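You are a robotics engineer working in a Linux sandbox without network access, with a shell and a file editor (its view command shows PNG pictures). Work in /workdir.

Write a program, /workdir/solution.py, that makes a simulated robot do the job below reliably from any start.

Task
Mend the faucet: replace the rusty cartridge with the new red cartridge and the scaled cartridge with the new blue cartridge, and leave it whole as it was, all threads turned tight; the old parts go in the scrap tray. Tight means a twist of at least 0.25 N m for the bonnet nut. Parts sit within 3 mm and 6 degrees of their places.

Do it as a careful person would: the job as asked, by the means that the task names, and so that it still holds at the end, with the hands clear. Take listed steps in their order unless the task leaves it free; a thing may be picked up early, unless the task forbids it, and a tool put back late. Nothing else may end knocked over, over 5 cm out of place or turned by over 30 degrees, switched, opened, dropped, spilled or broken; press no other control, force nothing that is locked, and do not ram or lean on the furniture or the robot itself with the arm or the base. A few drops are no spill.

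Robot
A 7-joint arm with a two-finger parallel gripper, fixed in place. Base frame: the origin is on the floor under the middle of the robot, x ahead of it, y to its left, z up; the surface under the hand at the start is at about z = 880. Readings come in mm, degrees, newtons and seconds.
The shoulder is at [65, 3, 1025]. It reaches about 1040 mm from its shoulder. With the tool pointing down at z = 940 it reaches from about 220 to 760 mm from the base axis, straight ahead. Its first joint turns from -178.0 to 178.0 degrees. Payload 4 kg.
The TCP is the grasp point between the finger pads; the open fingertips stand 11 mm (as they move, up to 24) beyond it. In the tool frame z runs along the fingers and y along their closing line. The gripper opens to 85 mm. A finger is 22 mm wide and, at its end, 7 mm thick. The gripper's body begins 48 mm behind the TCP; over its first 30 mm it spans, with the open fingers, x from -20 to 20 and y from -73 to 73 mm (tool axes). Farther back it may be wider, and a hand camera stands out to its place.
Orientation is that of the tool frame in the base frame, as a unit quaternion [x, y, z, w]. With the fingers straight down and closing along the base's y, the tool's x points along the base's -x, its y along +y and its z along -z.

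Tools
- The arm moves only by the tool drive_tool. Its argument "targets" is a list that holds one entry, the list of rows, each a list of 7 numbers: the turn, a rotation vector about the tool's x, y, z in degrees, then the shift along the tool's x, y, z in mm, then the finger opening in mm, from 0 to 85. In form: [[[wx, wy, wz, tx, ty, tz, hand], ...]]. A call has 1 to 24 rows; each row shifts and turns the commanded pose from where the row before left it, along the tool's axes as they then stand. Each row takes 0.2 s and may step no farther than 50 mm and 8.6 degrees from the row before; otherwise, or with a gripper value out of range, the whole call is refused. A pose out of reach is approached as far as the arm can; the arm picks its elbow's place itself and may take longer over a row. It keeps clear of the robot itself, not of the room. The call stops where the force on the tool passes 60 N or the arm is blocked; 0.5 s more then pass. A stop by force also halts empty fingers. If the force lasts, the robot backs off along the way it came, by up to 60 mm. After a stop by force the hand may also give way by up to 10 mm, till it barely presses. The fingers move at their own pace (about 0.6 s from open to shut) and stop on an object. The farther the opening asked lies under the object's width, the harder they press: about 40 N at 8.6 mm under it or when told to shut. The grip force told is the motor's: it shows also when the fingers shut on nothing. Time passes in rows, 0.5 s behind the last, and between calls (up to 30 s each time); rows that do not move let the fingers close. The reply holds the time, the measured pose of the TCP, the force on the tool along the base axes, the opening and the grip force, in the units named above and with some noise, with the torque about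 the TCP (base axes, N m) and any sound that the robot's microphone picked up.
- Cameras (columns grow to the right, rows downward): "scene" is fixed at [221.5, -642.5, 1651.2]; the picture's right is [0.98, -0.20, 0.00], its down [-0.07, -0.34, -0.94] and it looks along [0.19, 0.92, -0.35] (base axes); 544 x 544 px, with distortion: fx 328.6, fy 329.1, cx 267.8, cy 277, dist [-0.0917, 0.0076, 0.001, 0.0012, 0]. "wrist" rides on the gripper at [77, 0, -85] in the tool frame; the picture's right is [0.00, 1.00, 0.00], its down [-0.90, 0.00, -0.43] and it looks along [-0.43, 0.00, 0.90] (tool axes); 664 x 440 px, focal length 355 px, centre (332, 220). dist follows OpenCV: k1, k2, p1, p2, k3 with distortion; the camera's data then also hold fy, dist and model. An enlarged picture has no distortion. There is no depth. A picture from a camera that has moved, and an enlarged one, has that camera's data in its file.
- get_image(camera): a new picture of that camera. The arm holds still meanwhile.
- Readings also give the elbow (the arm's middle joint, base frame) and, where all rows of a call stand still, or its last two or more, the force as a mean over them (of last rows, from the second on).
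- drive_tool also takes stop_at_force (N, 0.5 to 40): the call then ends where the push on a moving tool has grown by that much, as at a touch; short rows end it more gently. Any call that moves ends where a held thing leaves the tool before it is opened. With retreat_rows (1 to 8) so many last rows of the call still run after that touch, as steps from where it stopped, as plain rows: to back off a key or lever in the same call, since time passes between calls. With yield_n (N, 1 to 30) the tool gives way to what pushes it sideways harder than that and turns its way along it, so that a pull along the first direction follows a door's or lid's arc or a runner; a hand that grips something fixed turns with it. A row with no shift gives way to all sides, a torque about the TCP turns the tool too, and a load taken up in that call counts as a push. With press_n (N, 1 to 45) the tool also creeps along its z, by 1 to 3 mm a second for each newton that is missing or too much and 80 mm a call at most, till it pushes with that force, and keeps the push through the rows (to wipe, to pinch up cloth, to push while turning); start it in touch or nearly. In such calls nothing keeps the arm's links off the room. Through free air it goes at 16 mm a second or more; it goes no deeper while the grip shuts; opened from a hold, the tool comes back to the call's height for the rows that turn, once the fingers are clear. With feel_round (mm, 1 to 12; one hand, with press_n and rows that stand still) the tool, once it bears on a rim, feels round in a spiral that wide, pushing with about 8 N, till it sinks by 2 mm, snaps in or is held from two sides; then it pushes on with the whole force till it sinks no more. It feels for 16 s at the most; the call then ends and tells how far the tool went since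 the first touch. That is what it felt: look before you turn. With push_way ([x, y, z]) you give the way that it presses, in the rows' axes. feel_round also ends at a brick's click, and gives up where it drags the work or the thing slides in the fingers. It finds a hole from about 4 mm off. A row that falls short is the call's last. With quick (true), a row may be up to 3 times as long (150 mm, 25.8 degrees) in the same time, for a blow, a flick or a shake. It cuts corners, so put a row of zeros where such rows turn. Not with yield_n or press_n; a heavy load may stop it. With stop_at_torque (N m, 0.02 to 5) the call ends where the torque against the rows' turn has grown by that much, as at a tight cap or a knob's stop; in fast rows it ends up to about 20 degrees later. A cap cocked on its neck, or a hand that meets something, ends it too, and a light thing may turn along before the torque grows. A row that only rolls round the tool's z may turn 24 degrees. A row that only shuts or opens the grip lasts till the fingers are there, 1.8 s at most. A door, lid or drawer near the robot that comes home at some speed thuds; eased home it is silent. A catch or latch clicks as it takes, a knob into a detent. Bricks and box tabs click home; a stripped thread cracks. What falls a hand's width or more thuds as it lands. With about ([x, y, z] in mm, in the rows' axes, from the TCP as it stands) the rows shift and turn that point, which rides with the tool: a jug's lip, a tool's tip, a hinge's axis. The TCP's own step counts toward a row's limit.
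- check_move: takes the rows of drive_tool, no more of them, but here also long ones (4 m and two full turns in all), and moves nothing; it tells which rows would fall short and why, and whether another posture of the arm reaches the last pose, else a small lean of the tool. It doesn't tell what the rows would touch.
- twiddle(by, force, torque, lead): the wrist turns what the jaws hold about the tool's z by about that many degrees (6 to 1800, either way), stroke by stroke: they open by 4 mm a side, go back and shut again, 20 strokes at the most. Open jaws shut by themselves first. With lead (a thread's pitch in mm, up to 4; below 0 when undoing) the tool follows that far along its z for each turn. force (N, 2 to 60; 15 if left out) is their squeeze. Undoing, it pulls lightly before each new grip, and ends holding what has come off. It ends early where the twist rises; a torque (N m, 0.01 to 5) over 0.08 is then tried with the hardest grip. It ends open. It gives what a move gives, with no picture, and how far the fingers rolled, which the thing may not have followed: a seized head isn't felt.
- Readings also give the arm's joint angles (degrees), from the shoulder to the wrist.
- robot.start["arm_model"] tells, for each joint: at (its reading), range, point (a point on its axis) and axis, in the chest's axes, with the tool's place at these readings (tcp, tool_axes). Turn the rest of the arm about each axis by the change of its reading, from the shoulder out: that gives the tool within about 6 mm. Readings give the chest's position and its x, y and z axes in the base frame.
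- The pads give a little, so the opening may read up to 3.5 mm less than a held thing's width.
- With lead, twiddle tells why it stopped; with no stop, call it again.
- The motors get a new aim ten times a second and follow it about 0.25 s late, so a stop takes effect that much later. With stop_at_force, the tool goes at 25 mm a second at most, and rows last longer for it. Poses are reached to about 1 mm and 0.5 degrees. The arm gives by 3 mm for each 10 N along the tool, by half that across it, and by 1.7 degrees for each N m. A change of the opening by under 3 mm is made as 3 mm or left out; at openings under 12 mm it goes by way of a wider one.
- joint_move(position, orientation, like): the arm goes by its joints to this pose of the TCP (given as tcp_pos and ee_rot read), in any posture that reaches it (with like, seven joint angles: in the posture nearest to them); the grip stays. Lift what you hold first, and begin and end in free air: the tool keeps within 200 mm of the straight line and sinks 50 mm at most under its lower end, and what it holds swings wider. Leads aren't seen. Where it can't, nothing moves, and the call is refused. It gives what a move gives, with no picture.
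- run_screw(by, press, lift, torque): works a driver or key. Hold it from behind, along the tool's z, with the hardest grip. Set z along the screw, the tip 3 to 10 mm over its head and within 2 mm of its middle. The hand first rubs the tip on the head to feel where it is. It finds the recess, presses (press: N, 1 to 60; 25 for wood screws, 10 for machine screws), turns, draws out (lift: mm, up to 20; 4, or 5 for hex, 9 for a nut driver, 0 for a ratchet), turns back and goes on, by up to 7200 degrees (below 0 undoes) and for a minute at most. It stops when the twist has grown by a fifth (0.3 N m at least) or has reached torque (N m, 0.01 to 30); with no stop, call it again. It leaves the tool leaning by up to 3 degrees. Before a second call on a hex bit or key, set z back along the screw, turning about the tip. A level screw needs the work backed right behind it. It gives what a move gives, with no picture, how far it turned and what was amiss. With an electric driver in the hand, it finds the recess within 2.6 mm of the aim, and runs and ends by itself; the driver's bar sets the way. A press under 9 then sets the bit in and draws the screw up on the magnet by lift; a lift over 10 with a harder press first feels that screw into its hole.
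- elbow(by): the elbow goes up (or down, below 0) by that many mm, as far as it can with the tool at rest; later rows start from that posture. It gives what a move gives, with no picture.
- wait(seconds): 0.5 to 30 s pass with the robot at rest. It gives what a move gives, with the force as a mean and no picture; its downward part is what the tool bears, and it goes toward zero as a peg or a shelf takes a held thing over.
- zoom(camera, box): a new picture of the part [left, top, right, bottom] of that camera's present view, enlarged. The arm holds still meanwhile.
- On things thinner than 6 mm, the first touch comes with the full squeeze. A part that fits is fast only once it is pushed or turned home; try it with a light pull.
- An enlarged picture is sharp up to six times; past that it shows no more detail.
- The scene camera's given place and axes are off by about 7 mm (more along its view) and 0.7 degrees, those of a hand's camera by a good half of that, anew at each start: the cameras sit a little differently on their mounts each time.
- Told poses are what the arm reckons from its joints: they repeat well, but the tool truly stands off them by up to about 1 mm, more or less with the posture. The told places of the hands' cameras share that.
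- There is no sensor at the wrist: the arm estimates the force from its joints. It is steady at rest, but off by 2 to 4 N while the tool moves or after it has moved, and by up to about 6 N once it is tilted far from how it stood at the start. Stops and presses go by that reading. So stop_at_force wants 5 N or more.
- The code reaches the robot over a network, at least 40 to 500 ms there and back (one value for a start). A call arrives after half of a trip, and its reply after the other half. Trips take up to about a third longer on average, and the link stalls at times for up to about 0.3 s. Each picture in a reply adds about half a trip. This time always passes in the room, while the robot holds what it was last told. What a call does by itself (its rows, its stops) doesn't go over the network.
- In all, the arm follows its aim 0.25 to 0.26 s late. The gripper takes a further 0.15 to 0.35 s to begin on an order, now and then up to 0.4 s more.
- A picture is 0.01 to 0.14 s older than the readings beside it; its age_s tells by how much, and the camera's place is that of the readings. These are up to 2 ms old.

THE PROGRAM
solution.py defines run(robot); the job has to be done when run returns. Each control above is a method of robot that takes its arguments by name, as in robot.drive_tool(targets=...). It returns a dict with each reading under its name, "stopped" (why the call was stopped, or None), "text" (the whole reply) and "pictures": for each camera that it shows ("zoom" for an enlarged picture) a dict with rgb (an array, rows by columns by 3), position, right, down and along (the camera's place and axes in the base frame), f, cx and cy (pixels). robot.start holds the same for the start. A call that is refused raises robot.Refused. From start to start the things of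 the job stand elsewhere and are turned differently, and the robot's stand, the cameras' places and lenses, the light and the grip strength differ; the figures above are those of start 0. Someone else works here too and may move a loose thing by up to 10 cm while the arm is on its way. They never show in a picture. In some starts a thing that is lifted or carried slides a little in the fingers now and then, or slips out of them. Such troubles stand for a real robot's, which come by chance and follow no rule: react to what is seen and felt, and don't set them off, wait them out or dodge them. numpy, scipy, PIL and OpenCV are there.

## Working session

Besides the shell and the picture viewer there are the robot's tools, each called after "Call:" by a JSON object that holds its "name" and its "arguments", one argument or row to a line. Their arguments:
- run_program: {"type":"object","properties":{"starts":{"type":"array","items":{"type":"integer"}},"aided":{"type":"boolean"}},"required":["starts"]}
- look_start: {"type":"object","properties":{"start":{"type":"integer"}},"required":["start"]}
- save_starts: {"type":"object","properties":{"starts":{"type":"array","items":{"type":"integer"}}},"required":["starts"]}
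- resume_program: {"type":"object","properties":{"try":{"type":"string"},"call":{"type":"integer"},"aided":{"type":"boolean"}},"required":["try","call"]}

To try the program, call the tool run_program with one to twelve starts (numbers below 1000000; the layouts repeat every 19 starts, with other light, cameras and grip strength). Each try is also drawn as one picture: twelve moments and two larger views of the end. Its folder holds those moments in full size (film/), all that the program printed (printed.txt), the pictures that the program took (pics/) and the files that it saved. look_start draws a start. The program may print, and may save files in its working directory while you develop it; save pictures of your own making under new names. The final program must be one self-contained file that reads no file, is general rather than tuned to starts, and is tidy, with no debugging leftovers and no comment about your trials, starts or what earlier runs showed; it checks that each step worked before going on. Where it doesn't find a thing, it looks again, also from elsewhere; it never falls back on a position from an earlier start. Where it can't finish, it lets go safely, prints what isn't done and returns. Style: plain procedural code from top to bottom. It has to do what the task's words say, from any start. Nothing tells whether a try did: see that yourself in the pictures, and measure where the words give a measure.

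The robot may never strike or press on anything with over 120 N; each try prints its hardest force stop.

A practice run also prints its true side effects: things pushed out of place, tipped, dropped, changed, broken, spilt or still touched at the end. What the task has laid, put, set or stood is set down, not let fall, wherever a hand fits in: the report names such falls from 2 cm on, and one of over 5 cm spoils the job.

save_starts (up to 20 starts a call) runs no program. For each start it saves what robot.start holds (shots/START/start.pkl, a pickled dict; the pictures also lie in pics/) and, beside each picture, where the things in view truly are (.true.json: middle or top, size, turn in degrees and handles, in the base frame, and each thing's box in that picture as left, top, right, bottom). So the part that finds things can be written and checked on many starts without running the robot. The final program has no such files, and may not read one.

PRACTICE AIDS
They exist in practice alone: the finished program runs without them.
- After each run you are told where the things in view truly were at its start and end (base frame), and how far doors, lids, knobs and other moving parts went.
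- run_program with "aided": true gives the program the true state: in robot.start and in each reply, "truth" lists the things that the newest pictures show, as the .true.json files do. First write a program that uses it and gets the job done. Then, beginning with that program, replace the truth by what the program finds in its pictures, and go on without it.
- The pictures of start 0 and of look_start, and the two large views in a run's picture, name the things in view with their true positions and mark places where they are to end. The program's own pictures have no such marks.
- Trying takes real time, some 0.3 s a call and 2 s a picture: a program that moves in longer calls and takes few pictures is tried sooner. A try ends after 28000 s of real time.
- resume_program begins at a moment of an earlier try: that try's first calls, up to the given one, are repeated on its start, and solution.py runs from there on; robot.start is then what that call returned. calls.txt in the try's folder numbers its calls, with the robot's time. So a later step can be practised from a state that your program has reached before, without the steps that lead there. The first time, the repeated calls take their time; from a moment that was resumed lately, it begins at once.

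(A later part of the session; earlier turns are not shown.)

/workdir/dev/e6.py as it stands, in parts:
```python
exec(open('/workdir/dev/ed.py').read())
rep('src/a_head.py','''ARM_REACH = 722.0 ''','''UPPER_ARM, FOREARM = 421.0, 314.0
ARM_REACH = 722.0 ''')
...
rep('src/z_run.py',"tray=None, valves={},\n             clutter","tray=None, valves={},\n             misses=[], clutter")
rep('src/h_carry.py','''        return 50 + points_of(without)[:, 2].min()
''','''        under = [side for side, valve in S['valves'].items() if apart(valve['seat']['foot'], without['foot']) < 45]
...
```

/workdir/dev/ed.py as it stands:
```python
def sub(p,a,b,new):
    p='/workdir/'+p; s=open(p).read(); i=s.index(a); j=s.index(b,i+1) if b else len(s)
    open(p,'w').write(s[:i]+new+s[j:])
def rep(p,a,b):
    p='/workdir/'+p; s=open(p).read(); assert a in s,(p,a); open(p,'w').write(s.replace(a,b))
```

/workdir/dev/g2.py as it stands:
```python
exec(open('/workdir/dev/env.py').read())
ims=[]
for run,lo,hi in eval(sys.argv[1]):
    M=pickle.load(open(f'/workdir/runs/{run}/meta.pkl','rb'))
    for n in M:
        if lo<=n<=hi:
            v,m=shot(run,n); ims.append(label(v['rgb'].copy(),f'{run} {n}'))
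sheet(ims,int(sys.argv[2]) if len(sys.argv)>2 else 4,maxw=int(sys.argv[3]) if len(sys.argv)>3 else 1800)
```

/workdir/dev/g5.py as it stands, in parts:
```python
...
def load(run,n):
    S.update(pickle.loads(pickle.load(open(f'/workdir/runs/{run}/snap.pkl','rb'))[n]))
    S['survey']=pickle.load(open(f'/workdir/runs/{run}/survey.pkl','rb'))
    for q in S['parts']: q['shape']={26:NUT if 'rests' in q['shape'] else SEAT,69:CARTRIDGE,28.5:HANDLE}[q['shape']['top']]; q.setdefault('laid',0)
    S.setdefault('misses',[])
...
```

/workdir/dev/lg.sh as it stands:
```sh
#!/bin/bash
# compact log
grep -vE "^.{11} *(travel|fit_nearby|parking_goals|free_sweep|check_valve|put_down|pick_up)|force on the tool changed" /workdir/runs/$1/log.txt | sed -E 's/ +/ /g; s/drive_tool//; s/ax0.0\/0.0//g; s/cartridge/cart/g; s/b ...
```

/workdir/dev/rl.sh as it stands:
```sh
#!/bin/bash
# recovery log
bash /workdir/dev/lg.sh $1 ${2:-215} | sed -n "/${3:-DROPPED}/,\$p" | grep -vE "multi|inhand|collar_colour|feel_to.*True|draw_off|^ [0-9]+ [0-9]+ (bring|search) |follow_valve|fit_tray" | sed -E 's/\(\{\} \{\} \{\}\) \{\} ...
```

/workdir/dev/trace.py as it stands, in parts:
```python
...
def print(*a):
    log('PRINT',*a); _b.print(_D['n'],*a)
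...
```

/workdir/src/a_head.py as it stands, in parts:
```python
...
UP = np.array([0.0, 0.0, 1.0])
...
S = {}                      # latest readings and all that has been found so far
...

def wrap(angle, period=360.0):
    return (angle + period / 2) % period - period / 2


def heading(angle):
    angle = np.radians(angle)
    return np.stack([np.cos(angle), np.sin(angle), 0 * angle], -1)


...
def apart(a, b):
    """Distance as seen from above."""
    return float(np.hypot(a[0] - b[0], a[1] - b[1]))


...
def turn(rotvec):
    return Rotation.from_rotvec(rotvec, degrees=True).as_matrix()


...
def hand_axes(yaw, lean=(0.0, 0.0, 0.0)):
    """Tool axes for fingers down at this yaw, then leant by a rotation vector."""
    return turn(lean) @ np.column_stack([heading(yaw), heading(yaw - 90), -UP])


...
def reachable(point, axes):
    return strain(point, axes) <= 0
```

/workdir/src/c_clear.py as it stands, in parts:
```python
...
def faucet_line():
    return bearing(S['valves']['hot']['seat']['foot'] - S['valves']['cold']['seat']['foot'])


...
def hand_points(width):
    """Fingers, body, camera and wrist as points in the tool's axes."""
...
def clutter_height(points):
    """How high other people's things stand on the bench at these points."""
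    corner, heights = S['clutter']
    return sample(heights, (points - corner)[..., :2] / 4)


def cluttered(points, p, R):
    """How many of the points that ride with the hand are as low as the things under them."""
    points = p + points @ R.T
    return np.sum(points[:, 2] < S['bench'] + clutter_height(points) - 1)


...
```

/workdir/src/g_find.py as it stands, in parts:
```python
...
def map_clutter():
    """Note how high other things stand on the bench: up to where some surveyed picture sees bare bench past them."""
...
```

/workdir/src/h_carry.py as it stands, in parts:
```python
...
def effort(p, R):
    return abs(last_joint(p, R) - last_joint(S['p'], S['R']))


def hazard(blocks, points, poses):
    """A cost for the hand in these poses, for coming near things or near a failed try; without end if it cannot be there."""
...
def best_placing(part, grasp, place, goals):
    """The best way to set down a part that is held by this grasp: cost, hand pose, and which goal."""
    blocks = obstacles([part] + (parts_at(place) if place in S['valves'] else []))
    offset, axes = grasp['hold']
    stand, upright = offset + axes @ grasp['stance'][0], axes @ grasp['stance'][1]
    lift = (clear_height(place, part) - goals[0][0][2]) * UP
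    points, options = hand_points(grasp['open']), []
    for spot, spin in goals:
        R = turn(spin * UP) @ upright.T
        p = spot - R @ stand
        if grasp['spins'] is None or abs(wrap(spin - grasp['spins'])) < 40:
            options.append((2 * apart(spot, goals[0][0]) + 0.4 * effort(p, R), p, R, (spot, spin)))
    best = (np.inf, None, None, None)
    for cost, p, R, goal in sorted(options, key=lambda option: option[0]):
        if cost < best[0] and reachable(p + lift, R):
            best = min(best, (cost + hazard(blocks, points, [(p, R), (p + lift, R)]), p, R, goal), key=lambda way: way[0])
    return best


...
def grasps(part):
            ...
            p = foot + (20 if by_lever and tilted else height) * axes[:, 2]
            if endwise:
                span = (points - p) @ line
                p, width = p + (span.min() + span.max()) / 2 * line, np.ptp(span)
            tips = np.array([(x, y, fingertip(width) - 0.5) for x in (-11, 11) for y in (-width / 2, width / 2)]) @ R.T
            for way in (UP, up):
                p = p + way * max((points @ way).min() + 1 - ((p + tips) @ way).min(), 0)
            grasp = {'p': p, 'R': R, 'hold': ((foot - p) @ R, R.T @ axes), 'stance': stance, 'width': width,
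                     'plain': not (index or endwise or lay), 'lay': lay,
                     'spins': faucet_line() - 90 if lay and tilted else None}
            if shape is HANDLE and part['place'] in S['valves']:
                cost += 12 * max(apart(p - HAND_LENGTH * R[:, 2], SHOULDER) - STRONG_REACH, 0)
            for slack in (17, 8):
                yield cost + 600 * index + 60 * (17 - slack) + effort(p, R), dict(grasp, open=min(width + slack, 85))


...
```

View /workdir/v/z.png

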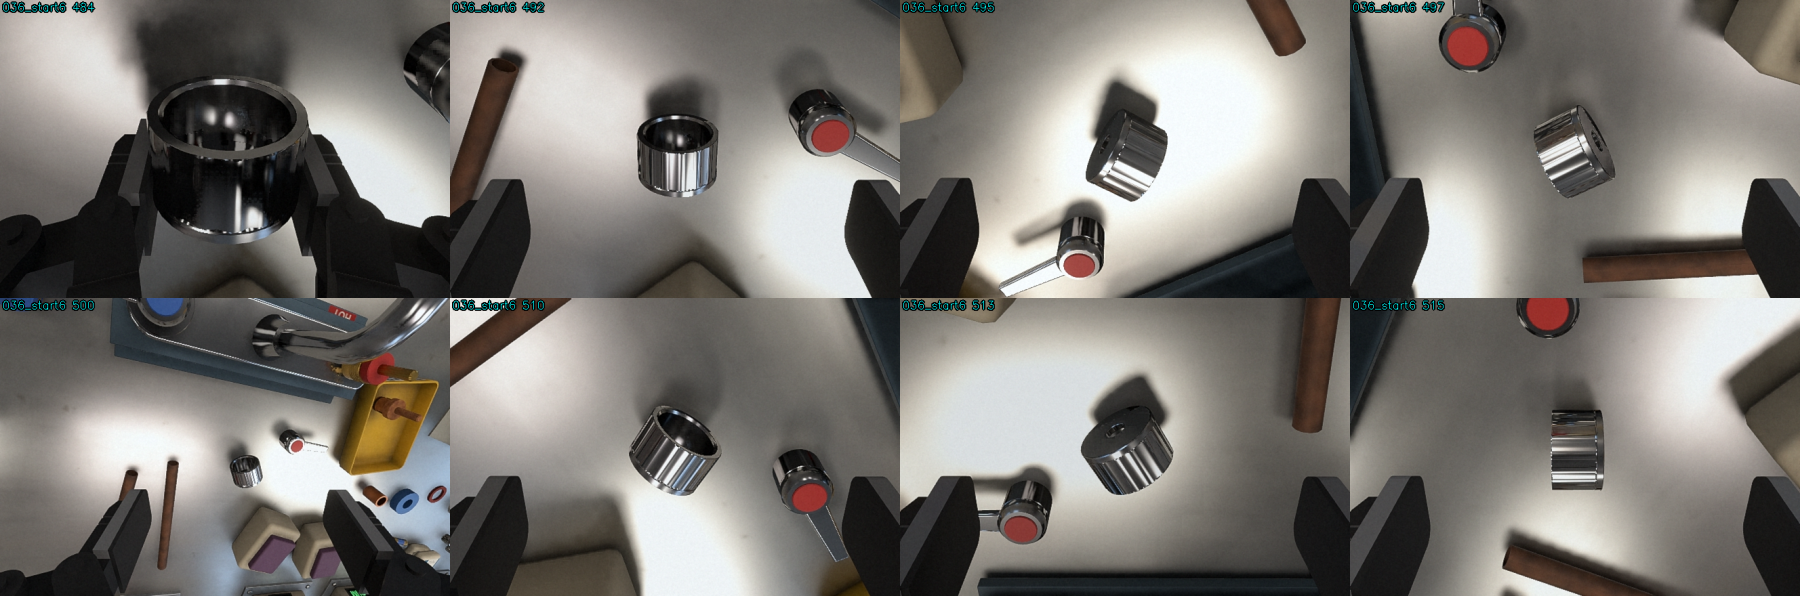

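```bash
cd /workdir && sed -n 500,510p runs/036_start6/calls.txt | cut -c1-400; grep -n "^ *50[0-7] " runs/036_start6/log.txt | cut -c1-250
```

```text
500 792.7 s get_image
501 795.8 s drive_tool
502 796.7 s drive_tool
503 797.6 s drive_tool
504 798.5 s drive_tool
505 801.7 s drive_tool
506 802.9 s drive_tool
507 804.0 s drive_tool
508 805.4 s drive_tool
509 808.0 s drive_tool
510 808.2 s zoom
394: 500   792    parking_goals -> [288]  
395: 500   792    best_grasp hot bonnet nut bench [288] -> {} p [ 370.01 -303.6   903.78] z [ 0.2   0.72 -0.67] yaw 74 w 42.8/60 lay False 
396: 500   792    pick_up hot bonnet nut {}
397: 502   797      travel [ 370.01 -303.6   965.17] ax74.3/48.0 -> None err 0.7 j [-70.  46. -10.  71. -25.  99. 139.] drift -4 
398: 505   802      > drive_tool {'stop_at_force': 7} stop: stopped in row 13: the force on the tool changed by as much as was ask [] [ 370.8 -303.4  924.7] F [-0.6 -1.4 -1.7] Tz -0.21 w 60.5 
399: 506   803      > drive_tool {'stop_at_force': 7} stop: stopped in row 3: the force on the tool changed by as much as was aske [] [ 370.9 -303.5  924.3] F [-0.8 -1.1 -1.7] Tz -0.22 w 60.5 
400: 506   803      feel_to [ 370.01 -303.6   903.78] ax74.3/48.0 -> False at [ 370.9 -303.5  924.3] F [-0.8 -1.1 -1.7] 
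401: 507   804    !! pick_up Trouble('the fingers met something on their way round the hot bonnet nut')
402: 507   804    PRINT Trying again: the fingers met something on their way round the hot bonnet nut.
```

```bash
cd /workdir && cat dev/g5.py; cat dev/trace.py | head -80; python3 - <<'E'
import json,glob
for t in json.load(open(glob.glob('shots/6/pics/*scene.true.json')[0])) if glob.glob('shots/6/pics/*scene.true.json') else []:
    print(t)
E
ls shots/6 shots/6/pics
```

```text
exec(open('/workdir/dev/env.py').read())
import time
def load(run,n):
    S.update(pickle.loads(pickle.load(open(f'/workdir/runs/{run}/snap.pkl','rb'))[n]))
    S['survey']=pickle.load(open(f'/workdir/runs/{run}/survey.pkl','rb'))
    for q in S['parts']: q['shape']={26:NUT if 'rests' in q['shape'] else SEAT,69:CARTRIDGE,28.5:HANDLE}[q['shape']['top']]; q.setdefault('laid',0)
    S.setdefault('misses',[])
if __name__=='__main__':
  ims=[]
  for run,n0,n in (('030_start14',100,251),('030_start10',100,257)):
    load(run,n0); t=time.time(); map_clutter(); print('map',time.time()-t)
    ims.append(cv2.resize(cv2.applyColorMap((S['clutter'][1]*3.5).astype(np.uint8),cv2.COLORMAP_VIRIDIS)[::-1,:,::-1],None,fx=3,fy=3))
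    load(run,n)
    goals=[(on_faucet(a,-120),s) for a in (-80,-70,-60) for s in range(0,360,15)]
    for q in S['parts']:
        if q['place'] in('astray','bench') or q['name']=='cold handle':
            t=time.time(); g=best_grasp(q,'bench',goals); print(q['name'],q['place'],'%.1fs'%(time.time()-t),g and (g['p'],g['R'][:,2],g['width'],g['open'],g['lay']))
  sheet(ims,2)


# ======== development tracing
import builtins as _b, pickle as _pk, time as _tm, re as _re, traceback as _tb
np.set_printoptions(precision=2,suppress=True,linewidth=220)
_D={'n':0,'truth':None,'clock':0,'depth':0,'meta':{},'snap':{}}
def log(*a):
    with open('log.txt','a') as f: _b.print('%4d %5.0f '%(_D['n'],_D['clock'])+'  '*_D['depth'],*a,file=f)
def print(*a):
    log('PRINT',*a); _b.print(_D['n'],*a)
class _Proxy:
    def __init__(s,r): s._r=r; s.start=r.start; s.Refused=r.Refused
    def __getattr__(s,name):
        def call(**k):
            if 'lens' in S: _D['snap'][_D['n']]=_pk.dumps({k:(dict(v,rgb=None,edges=None) if k=='lens' else v) for k,v in S.items() if k not in('robot','survey','clutter')})
            _D['n']+=1
            r=getattr(s._r,name)(**k)
            if r.get('truth') is not None and r.get('pictures'): _D['truth']=r['truth']
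            if 'clock' in r: _D['clock']=r['clock']
            _D['last']=r
            heard=_re.findall(r'heard.*',r['text'])
            if name in('zoom','get_image'):
                h=S.get('held')
                _D['meta'][_D['n']]=dict(eye=S['eye'],eye_axes=S['eye_axes'],eye_offset=S['eye_offset'],p=S['p'],R=S['R'],width=S['width'],mount=S['mount'],bench=S['bench'],truth=r.get('truth'),held=h and dict(h),parts=[dict(q) for q in S.get('parts',[])])
            elif r['stopped'] or heard or 'short' in r['text'] or k.get('press_n'):
                log('>',name,{a:b for a,b in k.items() if a not in('targets','push_way')},'stop:',(r['stopped'] or '')[:70],heard,np.array(r['tcp_pos']),'F',np.array(r['force']),'Tz',r['wrist_torque'][2],'w',r['grip_width'], r['text'][:150].replace('\n',' | ') if 'short' in r['text'] or k.get('feel_round') else '')
            return r
        return call
def _truth(part):
    T=_D['truth'] or []
    n=part['name']; key='bonnet nut' if 'nut' in n else n.replace('handle','lever handle')
    c=[t for t in T if t['name']==key and 'centre' in t]
    if not c: return None
    ref=S['p'] if part['place']=='hand' or part['foot'] is None else part['foot']
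    return min(c,key=lambda t:np.linalg.norm(np.array(t['centre'])-ref))
def _ts(t): return '-' if t is None else 'T%s yaw%s tilt%s z%s'%(t['centre'],t['yaw'],t['tilt'],t['foot_top_z'])
def _fmt(x):
    if isinstance(x,dict): return x.get('name','{}')
    if isinstance(x,(list,tuple)): return '[%d]'%len(x) if len(x)>4 else '('+' '.join(_fmt(y) for y in x)+')'
    if isinstance(x,np.ndarray): return str(x) if x.ndim==1 else ('ax%.1f/%.1f'%(bearing(x[:,0]),np.degrees(np.arccos(min(1,abs(x[2,2]))))) if x.shape==(3,3) else 'arr')
    if isinstance(x,float): return '%.2f'%x
    return str(x)
def _trace(name,enter=False,extra=None):
    if name not in globals(): return
    f=globals()[name]
    def g(*a,**k):
        if enter: log(name,*map(_fmt,a)); _D['depth']+=1
        t=_tm.process_time()
        try: r=f(*a,**k)
        except Exception as e:
            if enter: _D['depth']-=1
            log('!!',name,repr(e)); raise
        if enter: _D['depth']-=1
        if not enter or r is not None or extra: log(name,*([] if enter else map(_fmt,a)),'->',_fmt(r),extra(a,r) if extra else '',('cpu%.1f'%(_tm.process_time()-t) if _tm.process_time()-t>1.5 and not enter else ''))
        return r
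    globals()[name]=g
for _n in ('bring','pick_up','put_down','turn_nut','check_valve','find_cartridge','parking_goals','measure_faucet','survey','find_tray','refind_faucet','draw_off','press_cap','search'): _trace(_n,True)
for _n in ('follow_valve','fit_nearby','fit_tray','free_sweep','roll'): _trace(_n)
_trace('fit_mount',extra=lambda a,r:'eye %s off %s mount %s bench %.2f %s %s'%(S['eye'],S['eye_offset'],S['mount'],S['bench'],cap_of('hot'),cap_of('cold')))
_trace('changed_spots',extra=lambda a,r:' '.join('%.2f%s'%(h,p.round()) for h,p in r))
_trace('collar_colour')
_trace('fit_anyhow',extra=lambda a,r:'mid %s z %s x %s'%(r[1]+a[1]['top']/2*r[2][:,2],r[2][:,2],r[2][:,0]))
_trace('identify',extra=lambda a,r:a[0]['place']+' '+_ts(_truth(a[0])))
_trace('best_grasp',extra=lambda a,r:r and 'p %s z %s yaw %.0f w %.1f/%.0f lay %s'%(r['p'],r['R'][:,2],yaw_and_lean(r['R'])[0],r['width'],r['open'],r['lay']))
_trace('sight',extra=lambda a,r:_ts(_truth(a[0])))
_trace('find_ports',extra=lambda a,r:'spin %.1f %s'%(bearing(a[0]['axes'][:,0]),_ts(_truth(a[0]))))
_trace('has_slid',extra=lambda a,r:'hold %s pitch %.1f | p %s %s %s'%(a[0]['grasp']['hold'][0],np.degrees(np.arcsin(a[0]['grasp']['hold'][1][0,2])),S['p'],_fmt(S['R']),_ts(_truth(a[0]))))
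_trace('feel_to',extra=lambda a,r:'at %s F %s'%(S['p'],S['force']))
_trace('travel',extra=lambda a,r:'err %.1f j %s drift %.0f'%(np.linalg.norm(S['p']-a[0]),S['joints'].round(),wrap(S['joints'][6]-last_joint(S['p'],S['R']))))
_ff=fit_finely
def fit_finely(view,shape,foot,axes,shifts,turns=(),slacks=(0.6,0.3)):
    r=_ff(view,shape,foot,axes,shifts,turns,slacks)
    if len(view)>1: log('  multi %.2f'%r[0],r[1],r[2][:,2],r[2][:,0]) if r[0]>0.3 else 0
    if S.get('held') and shape is S['held']['shape'] and len(turns): log('  inhand %.2f'%r[0],(r[1]-S['p'])@S['R']-S['held']['grasp']['hold'][0],'%.1f'%angle_between(r[2],S['R']@S['held']['grasp']['hold'][1]))
    return r
_run=run
def run(robot):
    try: _run(_Proxy(robot))
    except Exception: log(_tb.format_exc()); _b.print('CRASH',_tb.format_exc()[-300:])
    finally:
time_s
things
shots/6:
pics
start.pkl

shots/6/pics:
000_scene.json
000_scene.png
000_scene.true.json
000_wrist.json
000_wrist.png
000_wrist.true.json
```

```bash
cd /workdir && tail -12 dev/trace.py; python3 - <<'E'
import json,glob
for t in json.load(open(glob.glob('shots/6/pics/*scene.true.json')[0]))['things']:
    print(t['name'],t.get('centre'),t.get('size'),t.get('foot_top_z'))
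E
cat > dev/h1.py <<'E'
__name__='x'
exec(open('/workdir/dev/g5.py').read())
load('036_start6',499); map_clutter()
c,H=S['clutter']
for y in range(-300,-520,-12):
    print(y,' '.join('%3d'%clutter_height(np.array([[x,y,0.]]))[0] for x in range(250,480,12)))
p=np.array([370.01,-303.6,903.78]);R=hand_axes(74)@turn([0,48,0]);print(R[:,2],cluttered(hand_points(60),p,R))
E
python3 dev/h1.py
```

```text
    except Exception: log(_tb.format_exc()); _b.print('CRASH',_tb.format_exc()[-300:])
    finally:
        log('END cpu %.0f'%_tm.process_time())
        _pk.dump(_D['meta'],open('meta.pkl','wb')); _pk.dump(_D['snap'],open('snap.pkl','wb')); _pk.dump([{k:x for k,x in v.items() if k!='edges'} for v in S.get('survey',[])],open('survey.pkl','wb')); _pk.dump(S.get('clutter'),open('clutter.pkl','wb'))
def restore(robot,run,n):
    S.update(_pk.loads(_pk.load(open(f'/workdir/runs/{run}/snap.pkl','rb'))[n])); S['robot']=robot; _D['n']=n
    S['survey']=_pk.load(open(f'/workdir/runs/{run}/survey.pkl','rb'))
    S['clutter']=_pk.load(open(f'/workdir/runs/{run}/clutter.pkl','rb'))
    S.setdefault('elbow',SHOULDER+400*UP)
    S['lens']['rgb']=np.zeros((440,664,3),np.uint8); S['lens'].pop('edges',0)
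    for q in S['parts']: q['shape']={26:NUT if 'rests' in q['shape'] or 'grip' in q['shape'] else SEAT,69:CARTRIDGE,28.5:HANDLE}[q['shape']['top']]

red cartridge [241.0, -84.0, 915.0] [30.0, 30.0, 69.0] [880.0, 949.0]
blue cartridge [299.0, -7.0, 915.0] [30.0, 30.0, 69.0] [880.0, 949.0]
bonnet nut [535.0, -217.0, 970.0] [43.0, 43.0, 26.0] [957.0, 983.0]
hot lever handle [550.0, -232.0, 1009.0] [73.0, 29.0, 28.0] [995.0, 1024.0]
bonnet nut [391.0, -73.0, 970.0] [43.0, 43.0, 26.0] [957.0, 983.0]
cold lever handle [376.0, -58.0, 1009.0] [73.0, 29.0, 28.0] [995.0, 1024.0]
rusty cartridge [535.0, -217.0, 979.0] [30.0, 30.0, 69.0] [944.0, 1013.0]
faucet scrap None [104.0, 144.0] None
faucet stand [474.0, -134.0, 985.0] [280.0, 141.0, 211.0] [880.0, 1091.0]
copper pipe piece [231.0, -302.0, 887.0] [200.0, 16.0, 16.0] [877.0, 898.0]
copper pipe piece [168.0, -267.0, 887.0] [200.0, 16.0, 16.0] [877.0, 898.0]
-300   5   0   0   0   0   0   0   0   0   0   0   0   0   0   0   0   0   0   0   0
-312   0   0   0   0   0   0   0   0   0   0   0   0   0   0   0   0   0   0   0   0
-324   0   0   0   0   0   0   0   0   0   0   0   0   0   0   0   0   0   0   0   0
-336   0   0   0   0   0   0   0   0   0   0   0   0   0   0   0   0   0   0   0   0
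-348   0   0   0   0   0   0   0   0   0   0   0   0   0   0   0   0   0   0   0   0
-360   0   0   0   0   0   0   0   0   0   0   0   0   0   0   0   0   0   0   0   0
-372   0   0   0   0   0   0   0   0   0   0   0   0   0   0   0   0   0   0   0   0
-384   0   0   0   0   0   0   0   0   3  53  10   0   0   0   0   0   0   0   0   0
-396   0   0   0   0   0   0   5  72  72  72  72  72  27   0   0   0   0   0   0   0
-408   0   0   0   0   0  48  72  72  72  72  72  72  72  32   0   0   0   0   0   0
-420   0   0   0  43  72  72  72  72  72  72  72  72  72  72   0   0   0   0   0   0
-432   0   2  48  63  72  72  72  72  72  72  72  72  72  23   0   0   0   0   0   0
-444  10  31  45  56  68  72  72  72  72  72  72  72  24   0   0   0   0   0   0   0
-456  12  24  37  52  61  71  72  72  72  72  72  28   0   0   0   0   0   0   0   0
-468   5  20  36  45  55  64  72  72  72  72   0   0   0   0   0   0   0   0   0   0
-480   0  18  31  40  52  61  71  72  63   0   0   0   2   6   3  72   9   0   0   0
-492   4  15  21  15  18  28   0   0   0   0   6  29  46  64  72  72  72  72   0   0
-504   0   0   0   0   0   0   0   0   0   0  22  40  61  72  72  72  72  72  72   3
-516   0   0   0   0   0   0   0   0   0  14  37  54  72  72  72  72  72  72  72  27
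[ 0.2   0.71 -0.67] 21
```

```bash
cd /workdir && cp -r src old/src_036 && cat > /tmp/e.py <<'E'
exec(open('/workdir/dev/ed.py').read())
rep('src/h_carry.py',"""        if grasp['spins'] is None or abs(wrap(spin - grasp['spins'])) < 40:
            options.append((2 * apart(spot, goals[0][0]) + 0.4 * effort(p, R), p, R, (spot, spin)))
    best = (np.inf, None, None, None)
    for cost, p, R, goal in sorted(options, key=lambda option: option[0]):
        if cost < best[0] and reachable(p + lift, R):
            best = min(best, (cost + hazard(blocks, points, [(p, R), (p + lift, R)]), p, R, goal), key=lambda way: way[0])
    return best
""","""        options.append((2 * apart(spot, goals[0][0]) + 0.4 * effort(p, R), p, R, spot, spin))
    best = (np.inf, None, None, None)
    for cost, p, R, spot, spin in sorted(options, key=first):
        if cost < best[0] and reachable(p + lift, R):
            cost += hazard(blocks, points, [(p, R), (p + lift, R)])
            if cost < best[0] and grasp['lay']:
                standing_it_up = (spot + 15 * heading(spin) + 20 * UP, hand_axes(spin + 180) @ turn([0, 48, 0]))
                cost += min(hazard(blocks, points, [standing_it_up]), 5000)
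            best = min(best, (cost, p, R, (spot, spin)), key=first)
    return best
""")
rep('src/h_carry.py',"""                     'plain': not (index or endwise or lay), 'lay': lay,
                     'spins': faucet_line() - 90 if lay and tilted else None}""","""                     'plain': not (index or endwise or lay), 'lay': lay}""")
rep('src/a_head.py',"""def wrap(angle""","""def first(entry):
    return entry[0]


def wrap(angle""")
import re,glob
for f in glob.glob('src/*.py'):
    s=open(f).read()
    t=re.sub(r"key=lambda (\w+): \1\[0\]([,)])",r"key=first\2",s)
    if t!=s: open(f,'w').write(t); print(f)
E
python3 /tmp/e.py; grep -n "\bfirst\b" src/*.py | grep -v "key=first"; cat src/d_camera.py src/f_faucet.py
```

```text
src/h_carry.py
src/c_clear.py
src/g_find.py
src/e_fit.py
src/d_camera.py
src/a_head.py:20:NEAREST = 175.0             # from the first joint's axis to the TCP
src/a_head.py:66:def first(entry):
src/b_motion.py:16:    for first in range(0, len(rows), 24):
src/b_motion.py:17:        reply = note(S['robot'].drive_tool(targets=[rows[first:first + 24]], **options))
src/g_find.py:209:    """Find a new cartridge among the spots of its colour, the nearest to the faucet first."""
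src/i_screw.py:4:    """The first and last yaw of the widest roll that the open hand can make round this valve's nut."""
src/i_screw.py:22:    first, last = free_sweep(side)[::int(way)]
src/i_screw.py:26:        travel(at_height(nut['foot'], clear_height(side) + TIP), hand_axes(first))
src/i_screw.py:27:    move(at_height(nut['foot'], S['p'][2]), hand_axes(first))
src/i_screw.py:33:        settle(nut['foot'] + NUT_GRIP * UP, hand_axes(first))
src/i_screw.py:37:            stroke, stopped = roll(min(last - first, angle - turned), 14, THREAD_PITCH)
src/i_screw.py:40:            stroke, stopped = roll(last - first, 10 if turned + first - last < 750 else 3.4, THREAD_PITCH,
src/z_run.py:16:    """Press a handle down with the fingertips. Tells whether it snapped in, or sits as low as it did at first."""
# ---------------------------------------------------------------- cameras

def view_of(picture):
    """A picture with its lens and its told pose."""
    p, R = np.array(picture['position'], float), np.column_stack([picture['right'], picture['down'], picture['along']])
    return {'rgb': picture['rgb'], 'dist': picture.get('dist'), 'p': p, 'R': R, 'told': (p, R),
            'f': np.array([picture['f'], picture.get('fy', picture['f'])]),
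            'c': np.array([picture['cx'], picture['cy']]) - 0.5}


def on_hand(view, p, R, mount):
    """A wrist view with the hand at this pose; the mount is a turn and a shift of the camera in its own axes."""
    axes = R @ S['eye_axes']
    return dict(view, hand=(p, R, S['width']), R=axes @ turn(mount[:3]), p=p + R @ S['eye'] + axes @ mount[3:])


def hand_in(view):
    """The hand's pose as a wrist picture tells it, which is finer than the arm's own reading."""
    R = view['told'][1] @ S['eye_axes'].T
    return view['told'][0] - S['eye_offset'] - R @ S['eye'], Rotation.from_matrix(R).as_matrix()


def wrist_view(picture):
    view = dict(view_of(picture), reading=(S['p'], S['R']))
    S['p'], S['R'] = hand_in(view)
    return on_hand(view, S['p'], S['R'], S['mount'])


def look():
    return wrist_view(S['robot'].get_image(camera='wrist')['pictures']['wrist'])


def look_from_afar():
    return view_of(S['robot'].get_image(camera='scene')['pictures']['scene'])


def look_closely(point, half):
    """An enlarged wrist picture of all within `half` mm of a point."""
    view = on_hand(S['lens'], S['p'], S['R'], S['mount'])
    size = np.array(view['rgb'].shape[1::-1])
    depth = max((point - view['p']) @ view['R'][:, 2], 1.0)
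    span = size * np.clip(2 * half * view['f'][0] / depth / size[1], 1 / 6, 1)
    corner = np.clip(project(view, point) - span / 2, 0, size - span)
    box = [int(x) for x in (*corner, *(corner + span))]
    return wrist_view(S['robot'].zoom(camera='wrist', box=box)['pictures']['zoom'])


def view_from(point, slant, distance, yaws=(), without=()):
    """Take the camera to a clear sight of the point, `slant` off the fingers' way and near one of the yaws."""
    options = []
    for lean in (0, 15):
        for farther in (0, 40, 80):
            for yaw in range(0, 360, 15):
                R = hand_axes(yaw, -lean * heading(azimuth(point) + 90))
                back = R @ [np.sin(np.radians(slant)), 0, -np.cos(np.radians(slant))]
                p = point + (distance + farther) * back - R @ S['eye']
                if reachable(p, R):
                    effort = np.linalg.norm(p - S['p']) + abs(last_joint(p, R) - last_joint(S['p'], S['R']))
                    off = min((abs(wrap(yaw - wanted)) for wanted in yaws), default=0)
                    options.append((4 * lean + farther + 0.2 * effort + 3 * off, p, R, back))
    options.sort(key=first)
    blocks, others, points = obstacles(), obstacles(without), hand_points(max(S['width'], S['grip']))
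    for margin in (15, 5, -100):
        for _, p, R, back in options:
            sight_line = point + np.arange(10, distance, 8)[:, None] * back
            if distances(others, sight_line).min() > margin and room(blocks, points, [(p, R)]) > 12:
                return travel(p, R)
    raise Trouble('there is no place to look from')


def project(view, points):
    local = (np.asarray(points, float) - view['p']) @ view['R']
    xy = local[..., :2] / np.maximum(local[..., 2:], 1.0)
    if view['dist'] is not None:
        k1, k2, p1, p2, k3 = view['dist']
        x, y = np.moveaxis(np.clip(xy, -1.5, 1.5), -1, 0)
        r = x * x + y * y
        gain = 1 + r * (k1 + r * (k2 + r * k3))
        xy = np.stack([x * gain + 2 * p1 * x * y + p2 * (r + 2 * x * x),
                       y * gain + 2 * p2 * x * y + p1 * (r + 2 * y * y)], -1)
    return xy * view['f'] + view['c']


def on_plane(view, pixels, z):
    """Where the rays through these pixels meet the level z."""
    xy = (np.reshape(pixels, (-1, 2)) - view['c']) / view['f']
    if view['dist'] is not None and len(xy):
        xy = cv2.undistortPoints(xy[:, None], np.eye(3), np.asarray(view['dist'], float))[:, 0]
    rays = np.column_stack([xy, np.ones(len(xy))]) @ view['R'].T
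    points = view['p'] + rays * ((z - view['p'][2]) / np.minimum(rays[:, 2:], -1e-3))
    return points.reshape(np.shape(pixels)[:-1] + (3,))


def in_picture(view, pixels, margin=2):
    size = np.array(view['rgb'].shape[1::-1])
    return np.all((pixels >= margin) & (pixels <= size - 1 - margin), axis=-1)


def sample(image, pixels):
    flat = np.asarray(pixels, np.float32).reshape(-1, 2)
    padded = np.pad(flat, ((0, 512 - len(flat) % 512), (0, 0))).reshape(-1, 512, 2)
    values = cv2.remap(image, padded, None, cv2.INTER_LINEAR).reshape((-1,) + image.shape[2:])
    return values[:len(flat)].reshape(np.shape(pixels)[:-1] + image.shape[2:])


def level_grid(centre, half, pitch):
    """Points of a level square; rows run along y and columns along x."""
    steps = np.arange(-round(half / pitch), round(half / pitch) + 1) * pitch
    x, y = np.meshgrid(steps, steps)
    return centre + np.stack([x, y, 0 * x], -1)


def light_and_slope(view):
    """A smoothed picture on a scale of even noise, and how steeply it changes."""
    light = cv2.GaussianBlur(np.sqrt(view['rgb'].astype(np.float32) + 8), (0, 0), 1.2)
    return light, np.hypot(cv2.Sobel(light, -1, 1, 0), cv2.Sobel(light, -1, 0, 1)).max(-1) / 8


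def tint(rgb, colour):
    """How strongly each pixel shows the colour, whatever its brightness."""
    r, g, b = np.moveaxis(rgb.astype(np.float32), -1, 0)
    if colour == 'red':
        excess = r - g - 1.5 * np.maximum(g - b, 0) - np.maximum(b - g, 0)
    elif colour == 'blue':
        excess = np.minimum(b - r, 2 * (b - g))
    else:
        excess = np.minimum(g - b, 4 * (r - g) + 20)
    return 3 * excess / (r + g + b + 60)


def peaks(image, floor, count, spacing=5):
    """Columns, rows and heights of the highest local maxima."""
    rows, columns = np.nonzero((image >= cv2.dilate(image, np.ones((spacing, spacing)))) & (image > floor))
    order = np.argsort(-image[rows, columns])[:count]
    return np.column_stack([columns[order], rows[order]]), image[rows[order], columns[order]]


# ---------------------------------------------------------------- finding the faucet

def guess_faucet(view):
    """Places of the red and the blue cap in a far view: a valve's spacing apart, on a dark stand."""
    z = S['bench'] + CAP_HEIGHT
    spots = {}
    for colour in ('red', 'blue'):
        shade = tint(view['rgb'], colour)
        around = cv2.medianBlur(np.clip(shade * 100 + 100, 0, 255).astype(np.uint8), 21) / np.float32(100) - 1
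        pixels, heights = peaks(cv2.GaussianBlur(shade, (0, 0), 1.2) - around, 0.2, 400)
        spots[colour] = [(point, min(height, 0.6)) for point, height in zip(on_plane(view, pixels, z), heights)
                         if apart(point, SHOULDER) < 800][:40]
    light = cv2.GaussianBlur(view['rgb'][..., 0].astype(np.float32), (0, 0), 0.7)
    guesses = []
    for hot, redness in spots['red']:
        for cold, blueness in spots['blue']:
            error = apart(hot, cold) - VALVE_SPACING
            if abs(error) > 25:
                continue
            line = at_height((hot + cold) / 2, S['bench']) + np.linspace(-120, 120, 25)[:, None] * unit(hot - cold)
            near = np.cross(UP, unit(hot - cold))
            near *= np.sign(near @ (view['p'] - hot))
            wall = project(view, np.stack([line + 38 * near + height * UP for height in (15, 25, 35)]))
            bench = project(view, np.stack([line + out * near for out in (70, 85)]))
            if in_picture(view, wall).all():
                dark = 1 - np.median(sample(light, wall)) / max(np.median(sample(light, bench)), 1)
                score = np.sqrt(redness * blueness) * np.exp(-(error / 16) ** 2 / 2) * max(dark, 0) ** 2
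                guesses.append((score, hot, cold))
    return [guess[1:] for guess in sorted(guesses, key=lambda guess: -guess[0]) if guess[0] > 0.08]


def find_disc(view, near, radius, colour, reach):
    """Middle of the level coloured disc of this radius that lies within reach of a point, or None."""
    pitch = 0.25 if reach < 20 else 0.5
    grid = level_grid(near, reach + 2 * radius, pitch)
    shade = cv2.GaussianBlur(sample(tint(view['rgb'], colour), project(view, grid)), (0, 0), 0.4 / pitch)
    distance = np.linalg.norm(level_grid(np.zeros(3), radius + 4, pitch), axis=-1)
    inner, outer = distance < radius - 1, (distance > radius + 1) & (distance < radius + 4)
    kernel = (inner / inner.sum() - outer / outer.sum()).astype(np.float32)
    pixels, _ = peaks(cv2.filter2D(shade, -1, kernel), 0.15, 5, int(radius / pitch))
    for column, row in pixels:
        distance = np.linalg.norm(grid - grid[row, column], axis=-1)
        low = np.median(shade[(distance > radius + 1.5) & (distance < radius + 4)])
        high = np.median(shade[distance < radius - 1.5])
        weight = np.clip((shade - low) / max(high - low, 1e-3) * 2.5 - 0.75, 0, 1) * (distance < radius + 2.5)
        area = weight.sum() * pitch ** 2 / (np.pi * radius ** 2)
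        if 0.75 < area < 1.3:
            middle = (grid * weight[..., None]).sum((0, 1)) / weight.sum()
            rim = np.array([middle + (radius + 1) * heading(angle) for angle in range(0, 360, 45)])
            if apart(middle, near) < reach and in_picture(view, project(view, rim)).all():
                return middle
    return None


def new_part(name, shape, side, foot, axes, place, colour=None):
    part = {'name': name, 'shape': shape, 'side': side, 'foot': foot, 'axes': axes, 'place': place,
            'colour': colour, 'laid': 0}
    S['parts'].append(part)
    return part


def build_faucet(hot, cold):
    """Set up the valves and their parts under these two caps."""
    S['parts'], S['valves'] = [], {}
    for side, colour, worn, cap, other in (('hot', 'red', 'rusty', hot, cold), ('cold', 'blue', 'scaled', cold, hot)):
        valve = S['valves'][side] = {'colour': colour}
        for key, name, shape in (('seat', f'{side} valve', SEAT), ('old', f'{worn} cartridge', CARTRIDGE),
                                 ('nut', f'{side} bonnet nut', NUT), ('handle', f'{side} handle', HANDLE)):
            foot = at_height(cap, S['bench'] + shape['seated'])
            valve[key] = new_part(name, shape, side, foot, turn(bearing(cap - other) * UP), side)
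        valve['new'] = new_part(f'{colour} cartridge', CARTRIDGE, side, foot, np.eye(3), 'lost', colour)


def cap_of(side):
    return at_height(S['valves'][side]['seat']['foot'], S['bench'] + CAP_HEIGHT)


def hover_over(hot, cold, yaw):
    """Go to a high place from which the wrist camera overlooks both valves."""
    p, R = cold + 0.3 * (hot - cold), hand_axes(yaw)
    swing_to(at_height(p, min(S['bench'] + 320, ceiling(p, R))), R)


def find_faucet():
    """Find both caps from afar, and make sure of them from above."""
    move(at_height(S['p'], max(S['p'][2], min(S['bench'] + 320, ceiling(S['p'], S['R'])))))
    for aside in (None, -35, 35, 0):
        if aside is not None:
            swing_to(at_height(SHOULDER + 300 * heading(aside), S['bench'] + 400), hand_axes(aside))
        for hot, cold in (guess_faucet(look_from_afar()) + guess_faucet(look()))[:3]:
            try:
                hover_over(hot, cold, bearing(hot - cold) - 90)
            except S['robot'].Refused:
                continue
            view = look()
            hot, cold = find_disc(view, hot, CAP_RADIUS, 'red', 60), find_disc(view, cold, CAP_RADIUS, 'blue', 60)
            if hot is not None and cold is not None and abs(apart(hot, cold) - VALVE_SPACING) < 20:
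                return build_faucet(hot, cold)
    raise Trouble('the faucet is not to be seen')


def sight_caps():
    """Pictures of the caps from many sides: which cap, the view, and its pixel."""
    line, near = faucet_line(), azimuth(cap_of('cold'))
    stops = [(S['p'], line + roll) for roll in (-90, 0, 90)]
    stops += [(cap_of('cold') + 105 * UP, near + roll) for roll in (120, 0, -120)]
    stops += [(cap_of('cold') + 32 * UP, near + roll) for roll in (-120, 0, 120)]
    stops += [(cap_of('hot') + 32 * UP, azimuth(cap_of('hot')) + roll) for roll in (120, 0, -120)]
    sightings = []
    for p, yaw in stops:
        travel(p, hand_axes(yaw))
        view = look()
        for index, side in enumerate(S['valves']):
            cap = find_disc(view, cap_of(side), CAP_RADIUS, S['valves'][side]['colour'], 25)
            if cap is not None:
                sightings.append((index, view, project(view, cap)))
    return sightings


def fit_mount(sightings):
    """Work out how the wrist camera truly sits, so that all sightings meet. Tells how well they do."""
    z = S['bench'] + CAP_HEIGHT
    views = [view for _, view, _ in sightings]
    told = np.linalg.lstsq(np.vstack([np.hstack([view['reading'][1], np.eye(3, 2)]) for view in views]),
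                           np.hstack([view['told'][0] - view['reading'][0] for view in views]))[0]
    S['eye'], S['eye_offset'] = told[:3], at_height(told[3:], 0)

    def misses(x):
        found = []
        for index, view, pixel in sightings:
            cap = at_height(x[6 + 2 * index:], z)
            miss = on_plane(on_hand(view, *hand_in(view), x[:6]), pixel, z) - cap
            found.extend(miss[:2] / (0.1 + np.linalg.norm(view['p'] - cap) / 800))
        return np.concatenate([found, x[:3] / 0.6, x[3:6] / 4])

    best = least_squares(misses, [*S['mount'], *cap_of('hot')[:2], *cap_of('cold')[:2]], loss='soft_l1')
    S['mount'] = best.x[:6]
    build_faucet(best.x[6:8] @ np.eye(2, 3), best.x[8:] @ np.eye(2, 3))
    return np.quantile(np.abs(best.fun), 0.85)


def touch_cap(side):
    """Set the shut fingertips on a handle's cap. Tells whether they met it."""
    cap = cap_of(side)
    S['grip'] = 0
    travel(cap + (TIP + 14) * UP, hand_axes(azimuth(cap)))
    set_grip(0)
    return not feel_to(cap + (TIP - 12) * UP, force=6)


def measure_faucet():
    """Find the valves to a fraction of a millimetre, their height by touch."""
    for _ in range(3):
        find_faucet()
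        sightings = sight_caps()
        if len(sightings) < 10 or fit_mount(sightings) > 4:
            continue
        S['touches'] = {}
        for side in S['valves']:
            if touch_cap(side):
                S['touches'][side] = S['p'][2]
            move(cap_of(side) + (TIP + 20) * UP)
        set_grip(85)
        if len(S['touches']) == 2:
            S['bench'] = np.mean(list(S['touches'].values())) - TIP - CAP_HEIGHT
            fit_mount(sightings)
            return
    raise Trouble('the valves cannot be measured')
```

```bash
cd /workdir && bash dev/rl.sh 036_start18 200 | awk '$1>270 && $1<345'
```

```text
 273 436 sight scaled cart 10 -> ([378.47 324.41 944.3 ] ax-180.0/0.0) T[378.0, 325.0, 979.0] yaw-180.0 tilt0 z[944.0, 1013.0] 
 273 436 find_tray
 276 441 best_grasp scaled cart tray [162] -> {} p [ 378.18 324.9 1005.8 ] z [-0. 0.21 -0.98] yaw 90 w 9.6/27 lay False 
 279 449 sight scaled cart 6 -> ([378.16 324.4 944.3 ] ax-180.0/0.0) T[378.0, 325.0, 979.0] yaw-180.0 tilt0 z[944.0, 1013.0] 
 297 472 has_slid scaled cart -> True hold [-17.23 0. 67.12] pitch 21.5 | p [715.42 285.11 986.2 ] ax69.8/12.0 T[716.0, 285.0, 935.0] yaw161.0 tilt1 z[900.0, 970.0] 
 305 482 feel_to [712.29 276.89 948.07] ax69.8/21.5 -> False at [712.7 277.6 969.9] F [-0.2 0.6 1.3] 
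 306 484 !! put_down Trouble('the scaled cart met something on its way down')
 306 484 PRINT Trying again: the scaled cart met something on its way down.
 306 484 find_tray
 315 492 has_slid scaled cart -> True hold [-21.11 0. 84.09] pitch 14.0 | p [728.29 313.1 993.71] ax69.9/21.3 T[730.0, 320.0, 943.0] yaw162.0 tilt7 z[907.0, 980.0] 
 328 509 sight scaled cart 14 -> ([715.28 330.04 884.3 ] ax120.0/0.0) T[716.0, 330.0, 919.0] yaw122.0 tilt0 z[884.0, 953.0] 
 332 514 sight blue cart 14 -> ([505.5 203.22 880.3 ] ) T[506.0, 204.0, 915.0] yaw-36.0 tilt0 z[880.0, 949.0] 
 335 518 sight cold valve 10 -> ([378.37 325.03 944.3 ] ax-180.0/0.0) - 
 341 528 find_ports blue cart -> None spin 53.5 T[506.0, 204.0, 915.0] yaw-36.0 tilt0 z[880.0, 949.0] 
 341 528 best_grasp blue cart cold (([378.18 324.9 944.3 ] 90.04) ([378.18 324.9 944.3 ] -89.96)) -> {} p [505.5 203.22 941.8 ] z [ 0. 0. -1.] yaw -56 w 9.6/27 lay False 
 343 530 sight blue cart 6 -> ([505.77 203.62 880.3 ] ax53.5/0.0) T[506.0, 204.0, 915.0] yaw-36.0 tilt0 z[880.0, 949.0] 
```

```bash
cd /workdir && awk '$1>=279 && $1<=330' runs/036_start18/log.txt | cut -c1-230; python3 dev/g2.py "[('036_start18',279,328)]"
```

```text
 279   449      fit_nearby {} {} [378.18 324.9  944.3 ] ax-180.0/0.0 6 -> (0.81 [378.16 324.4  944.3 ] ax-180.0/0.0)  
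 279   449      sight scaled cartridge 6 -> ([378.16 324.4  944.3 ] ax-180.0/0.0) T[378.0, 325.0, 979.0] yaw-180.0 tilt0 z[944.0, 1013.0] 
 283   455      feel_to [ 378.18  324.9  1005.8 ] ax90.0/12.0 -> True at [ 377.8  324.9 1004.7] F [ 0.8 -0.4  1.7] 
 288   460      draw_off scaled cartridge
 289   461        feel_to [ 377.8  324.9 1014.2] ax89.8/12.4 -> True at [ 377.9  324.9 1013.8] F [ 0.2 -1.3 -1.8] 
 289   461      draw_off -> True  
 290   463    pick_up -> {}  
 290   463    put_down scaled cartridge tray [162]
 293   469      travel [715.25 284.91 986.2 ] ax69.8/12.4 -> None err 2.6 j [19. 59. -4. 22. -6. 91. 49.] drift -1 
 297   472        inhand 0.41 [3.6  0.   0.27] 7.7
 297   472        inhand 0.49 [-3.92  0.    6.67] 9.1
 297   472      has_slid scaled cartridge -> True hold [-17.23   0.    67.12] pitch 21.5 | p [715.42 285.11 986.2 ] ax69.8/12.0 T[716.0, 285.0, 935.0] yaw161.0 tilt1 z[900.0, 970.0] 
 300   476      travel [712.29 276.89 993.07] ax69.8/21.5 -> None err 1.4 j [ 12.  50.  -9.  42. -10.  74.  54.] drift -3 
 304   480      > drive_tool {'stop_at_force': 7} stop: stopped in row 9: the force on the tool changed by as much as was aske [] [712.9 277.4 970. ] F [-0.1 -0.2  0.4] Tz -0.22 w 9.6 
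 305   482      > drive_tool {'stop_at_force': 7} stop: stopped in row 4: the force on the tool changed by as much as was aske [] [712.7 277.6 969.9] F [-0.2  0.6  1.3] Tz -0.23 w 9.6 
 305   482      feel_to [712.29 276.89 948.07] ax69.8/21.5 -> False at [712.7 277.6 969.9] F [-0.2  0.6  1.3] 
 306   484    !! put_down Trouble('the scaled cartridge met something on its way down')
 306   484    PRINT Trying again: the scaled cartridge met something on its way down.
 306   484    find_tray
 308   487      travel [ 686.22  330.98 1070.64] ax90.8/15.0 -> None err 0.4 j [28. 50. -2. 27.  3. 88. 62.] drift -0 
 309   487      fit_tray {} -> (1.0539997 [731.66 320.97 880.3 ] 153)  
 309   487    put_down scaled cartridge tray [162]
 311   490      travel [728.64 312.97 993.07] ax69.8/21.5 -> None err 1.2 j [ 16.  56.  -8.  30. -10.  80.  51.] drift -2 
 315   492        inhand 0.54 [-1.93  0.    9.8 ] 3.9
 315   492        inhand 0.63 [-3.88  0.   16.97] 7.5
 315   492      has_slid scaled cartridge -> True hold [-21.11   0.    84.09] pitch 14.0 | p [728.29 313.1  993.71] ax69.9/21.3 T[730.0, 320.0, 943.0] yaw162.0 tilt7 z[907.0, 980.0] 
 318   497      travel [ 715.7   329.29 1011.  ] ax29.8/14.0 -> None err 1.4 j [27. 56.  4. 25. -4. 85.  5.] drift 1 
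 323   503      feel_to [715.7  329.29 966.  ] ax29.8/14.0 -> True at [715.5 329.9 969.7] F [-1.  -1.7  4. ] 
 327   509    travel [ 682.99  315.22 1005.93] ax14.6/15.0 -> None err 0.3 j [ 29.  46.   6.  46.  -5.  74. -10.] drift 2 
 328   509    fit_nearby {} {} [715.62 329.14 884.3 ] ax120.0/0.0 14 -> (0.78 [715.28 330.04 884.3 ] ax120.0/0.0)  
 328   509    sight scaled cartridge 14 -> ([715.28 330.04 884.3 ] ax120.0/0.0) T[716.0, 330.0, 919.0] yaw122.0 tilt0 z[884.0, 953.0] 
 328   509  bring blue cartridge cold
```

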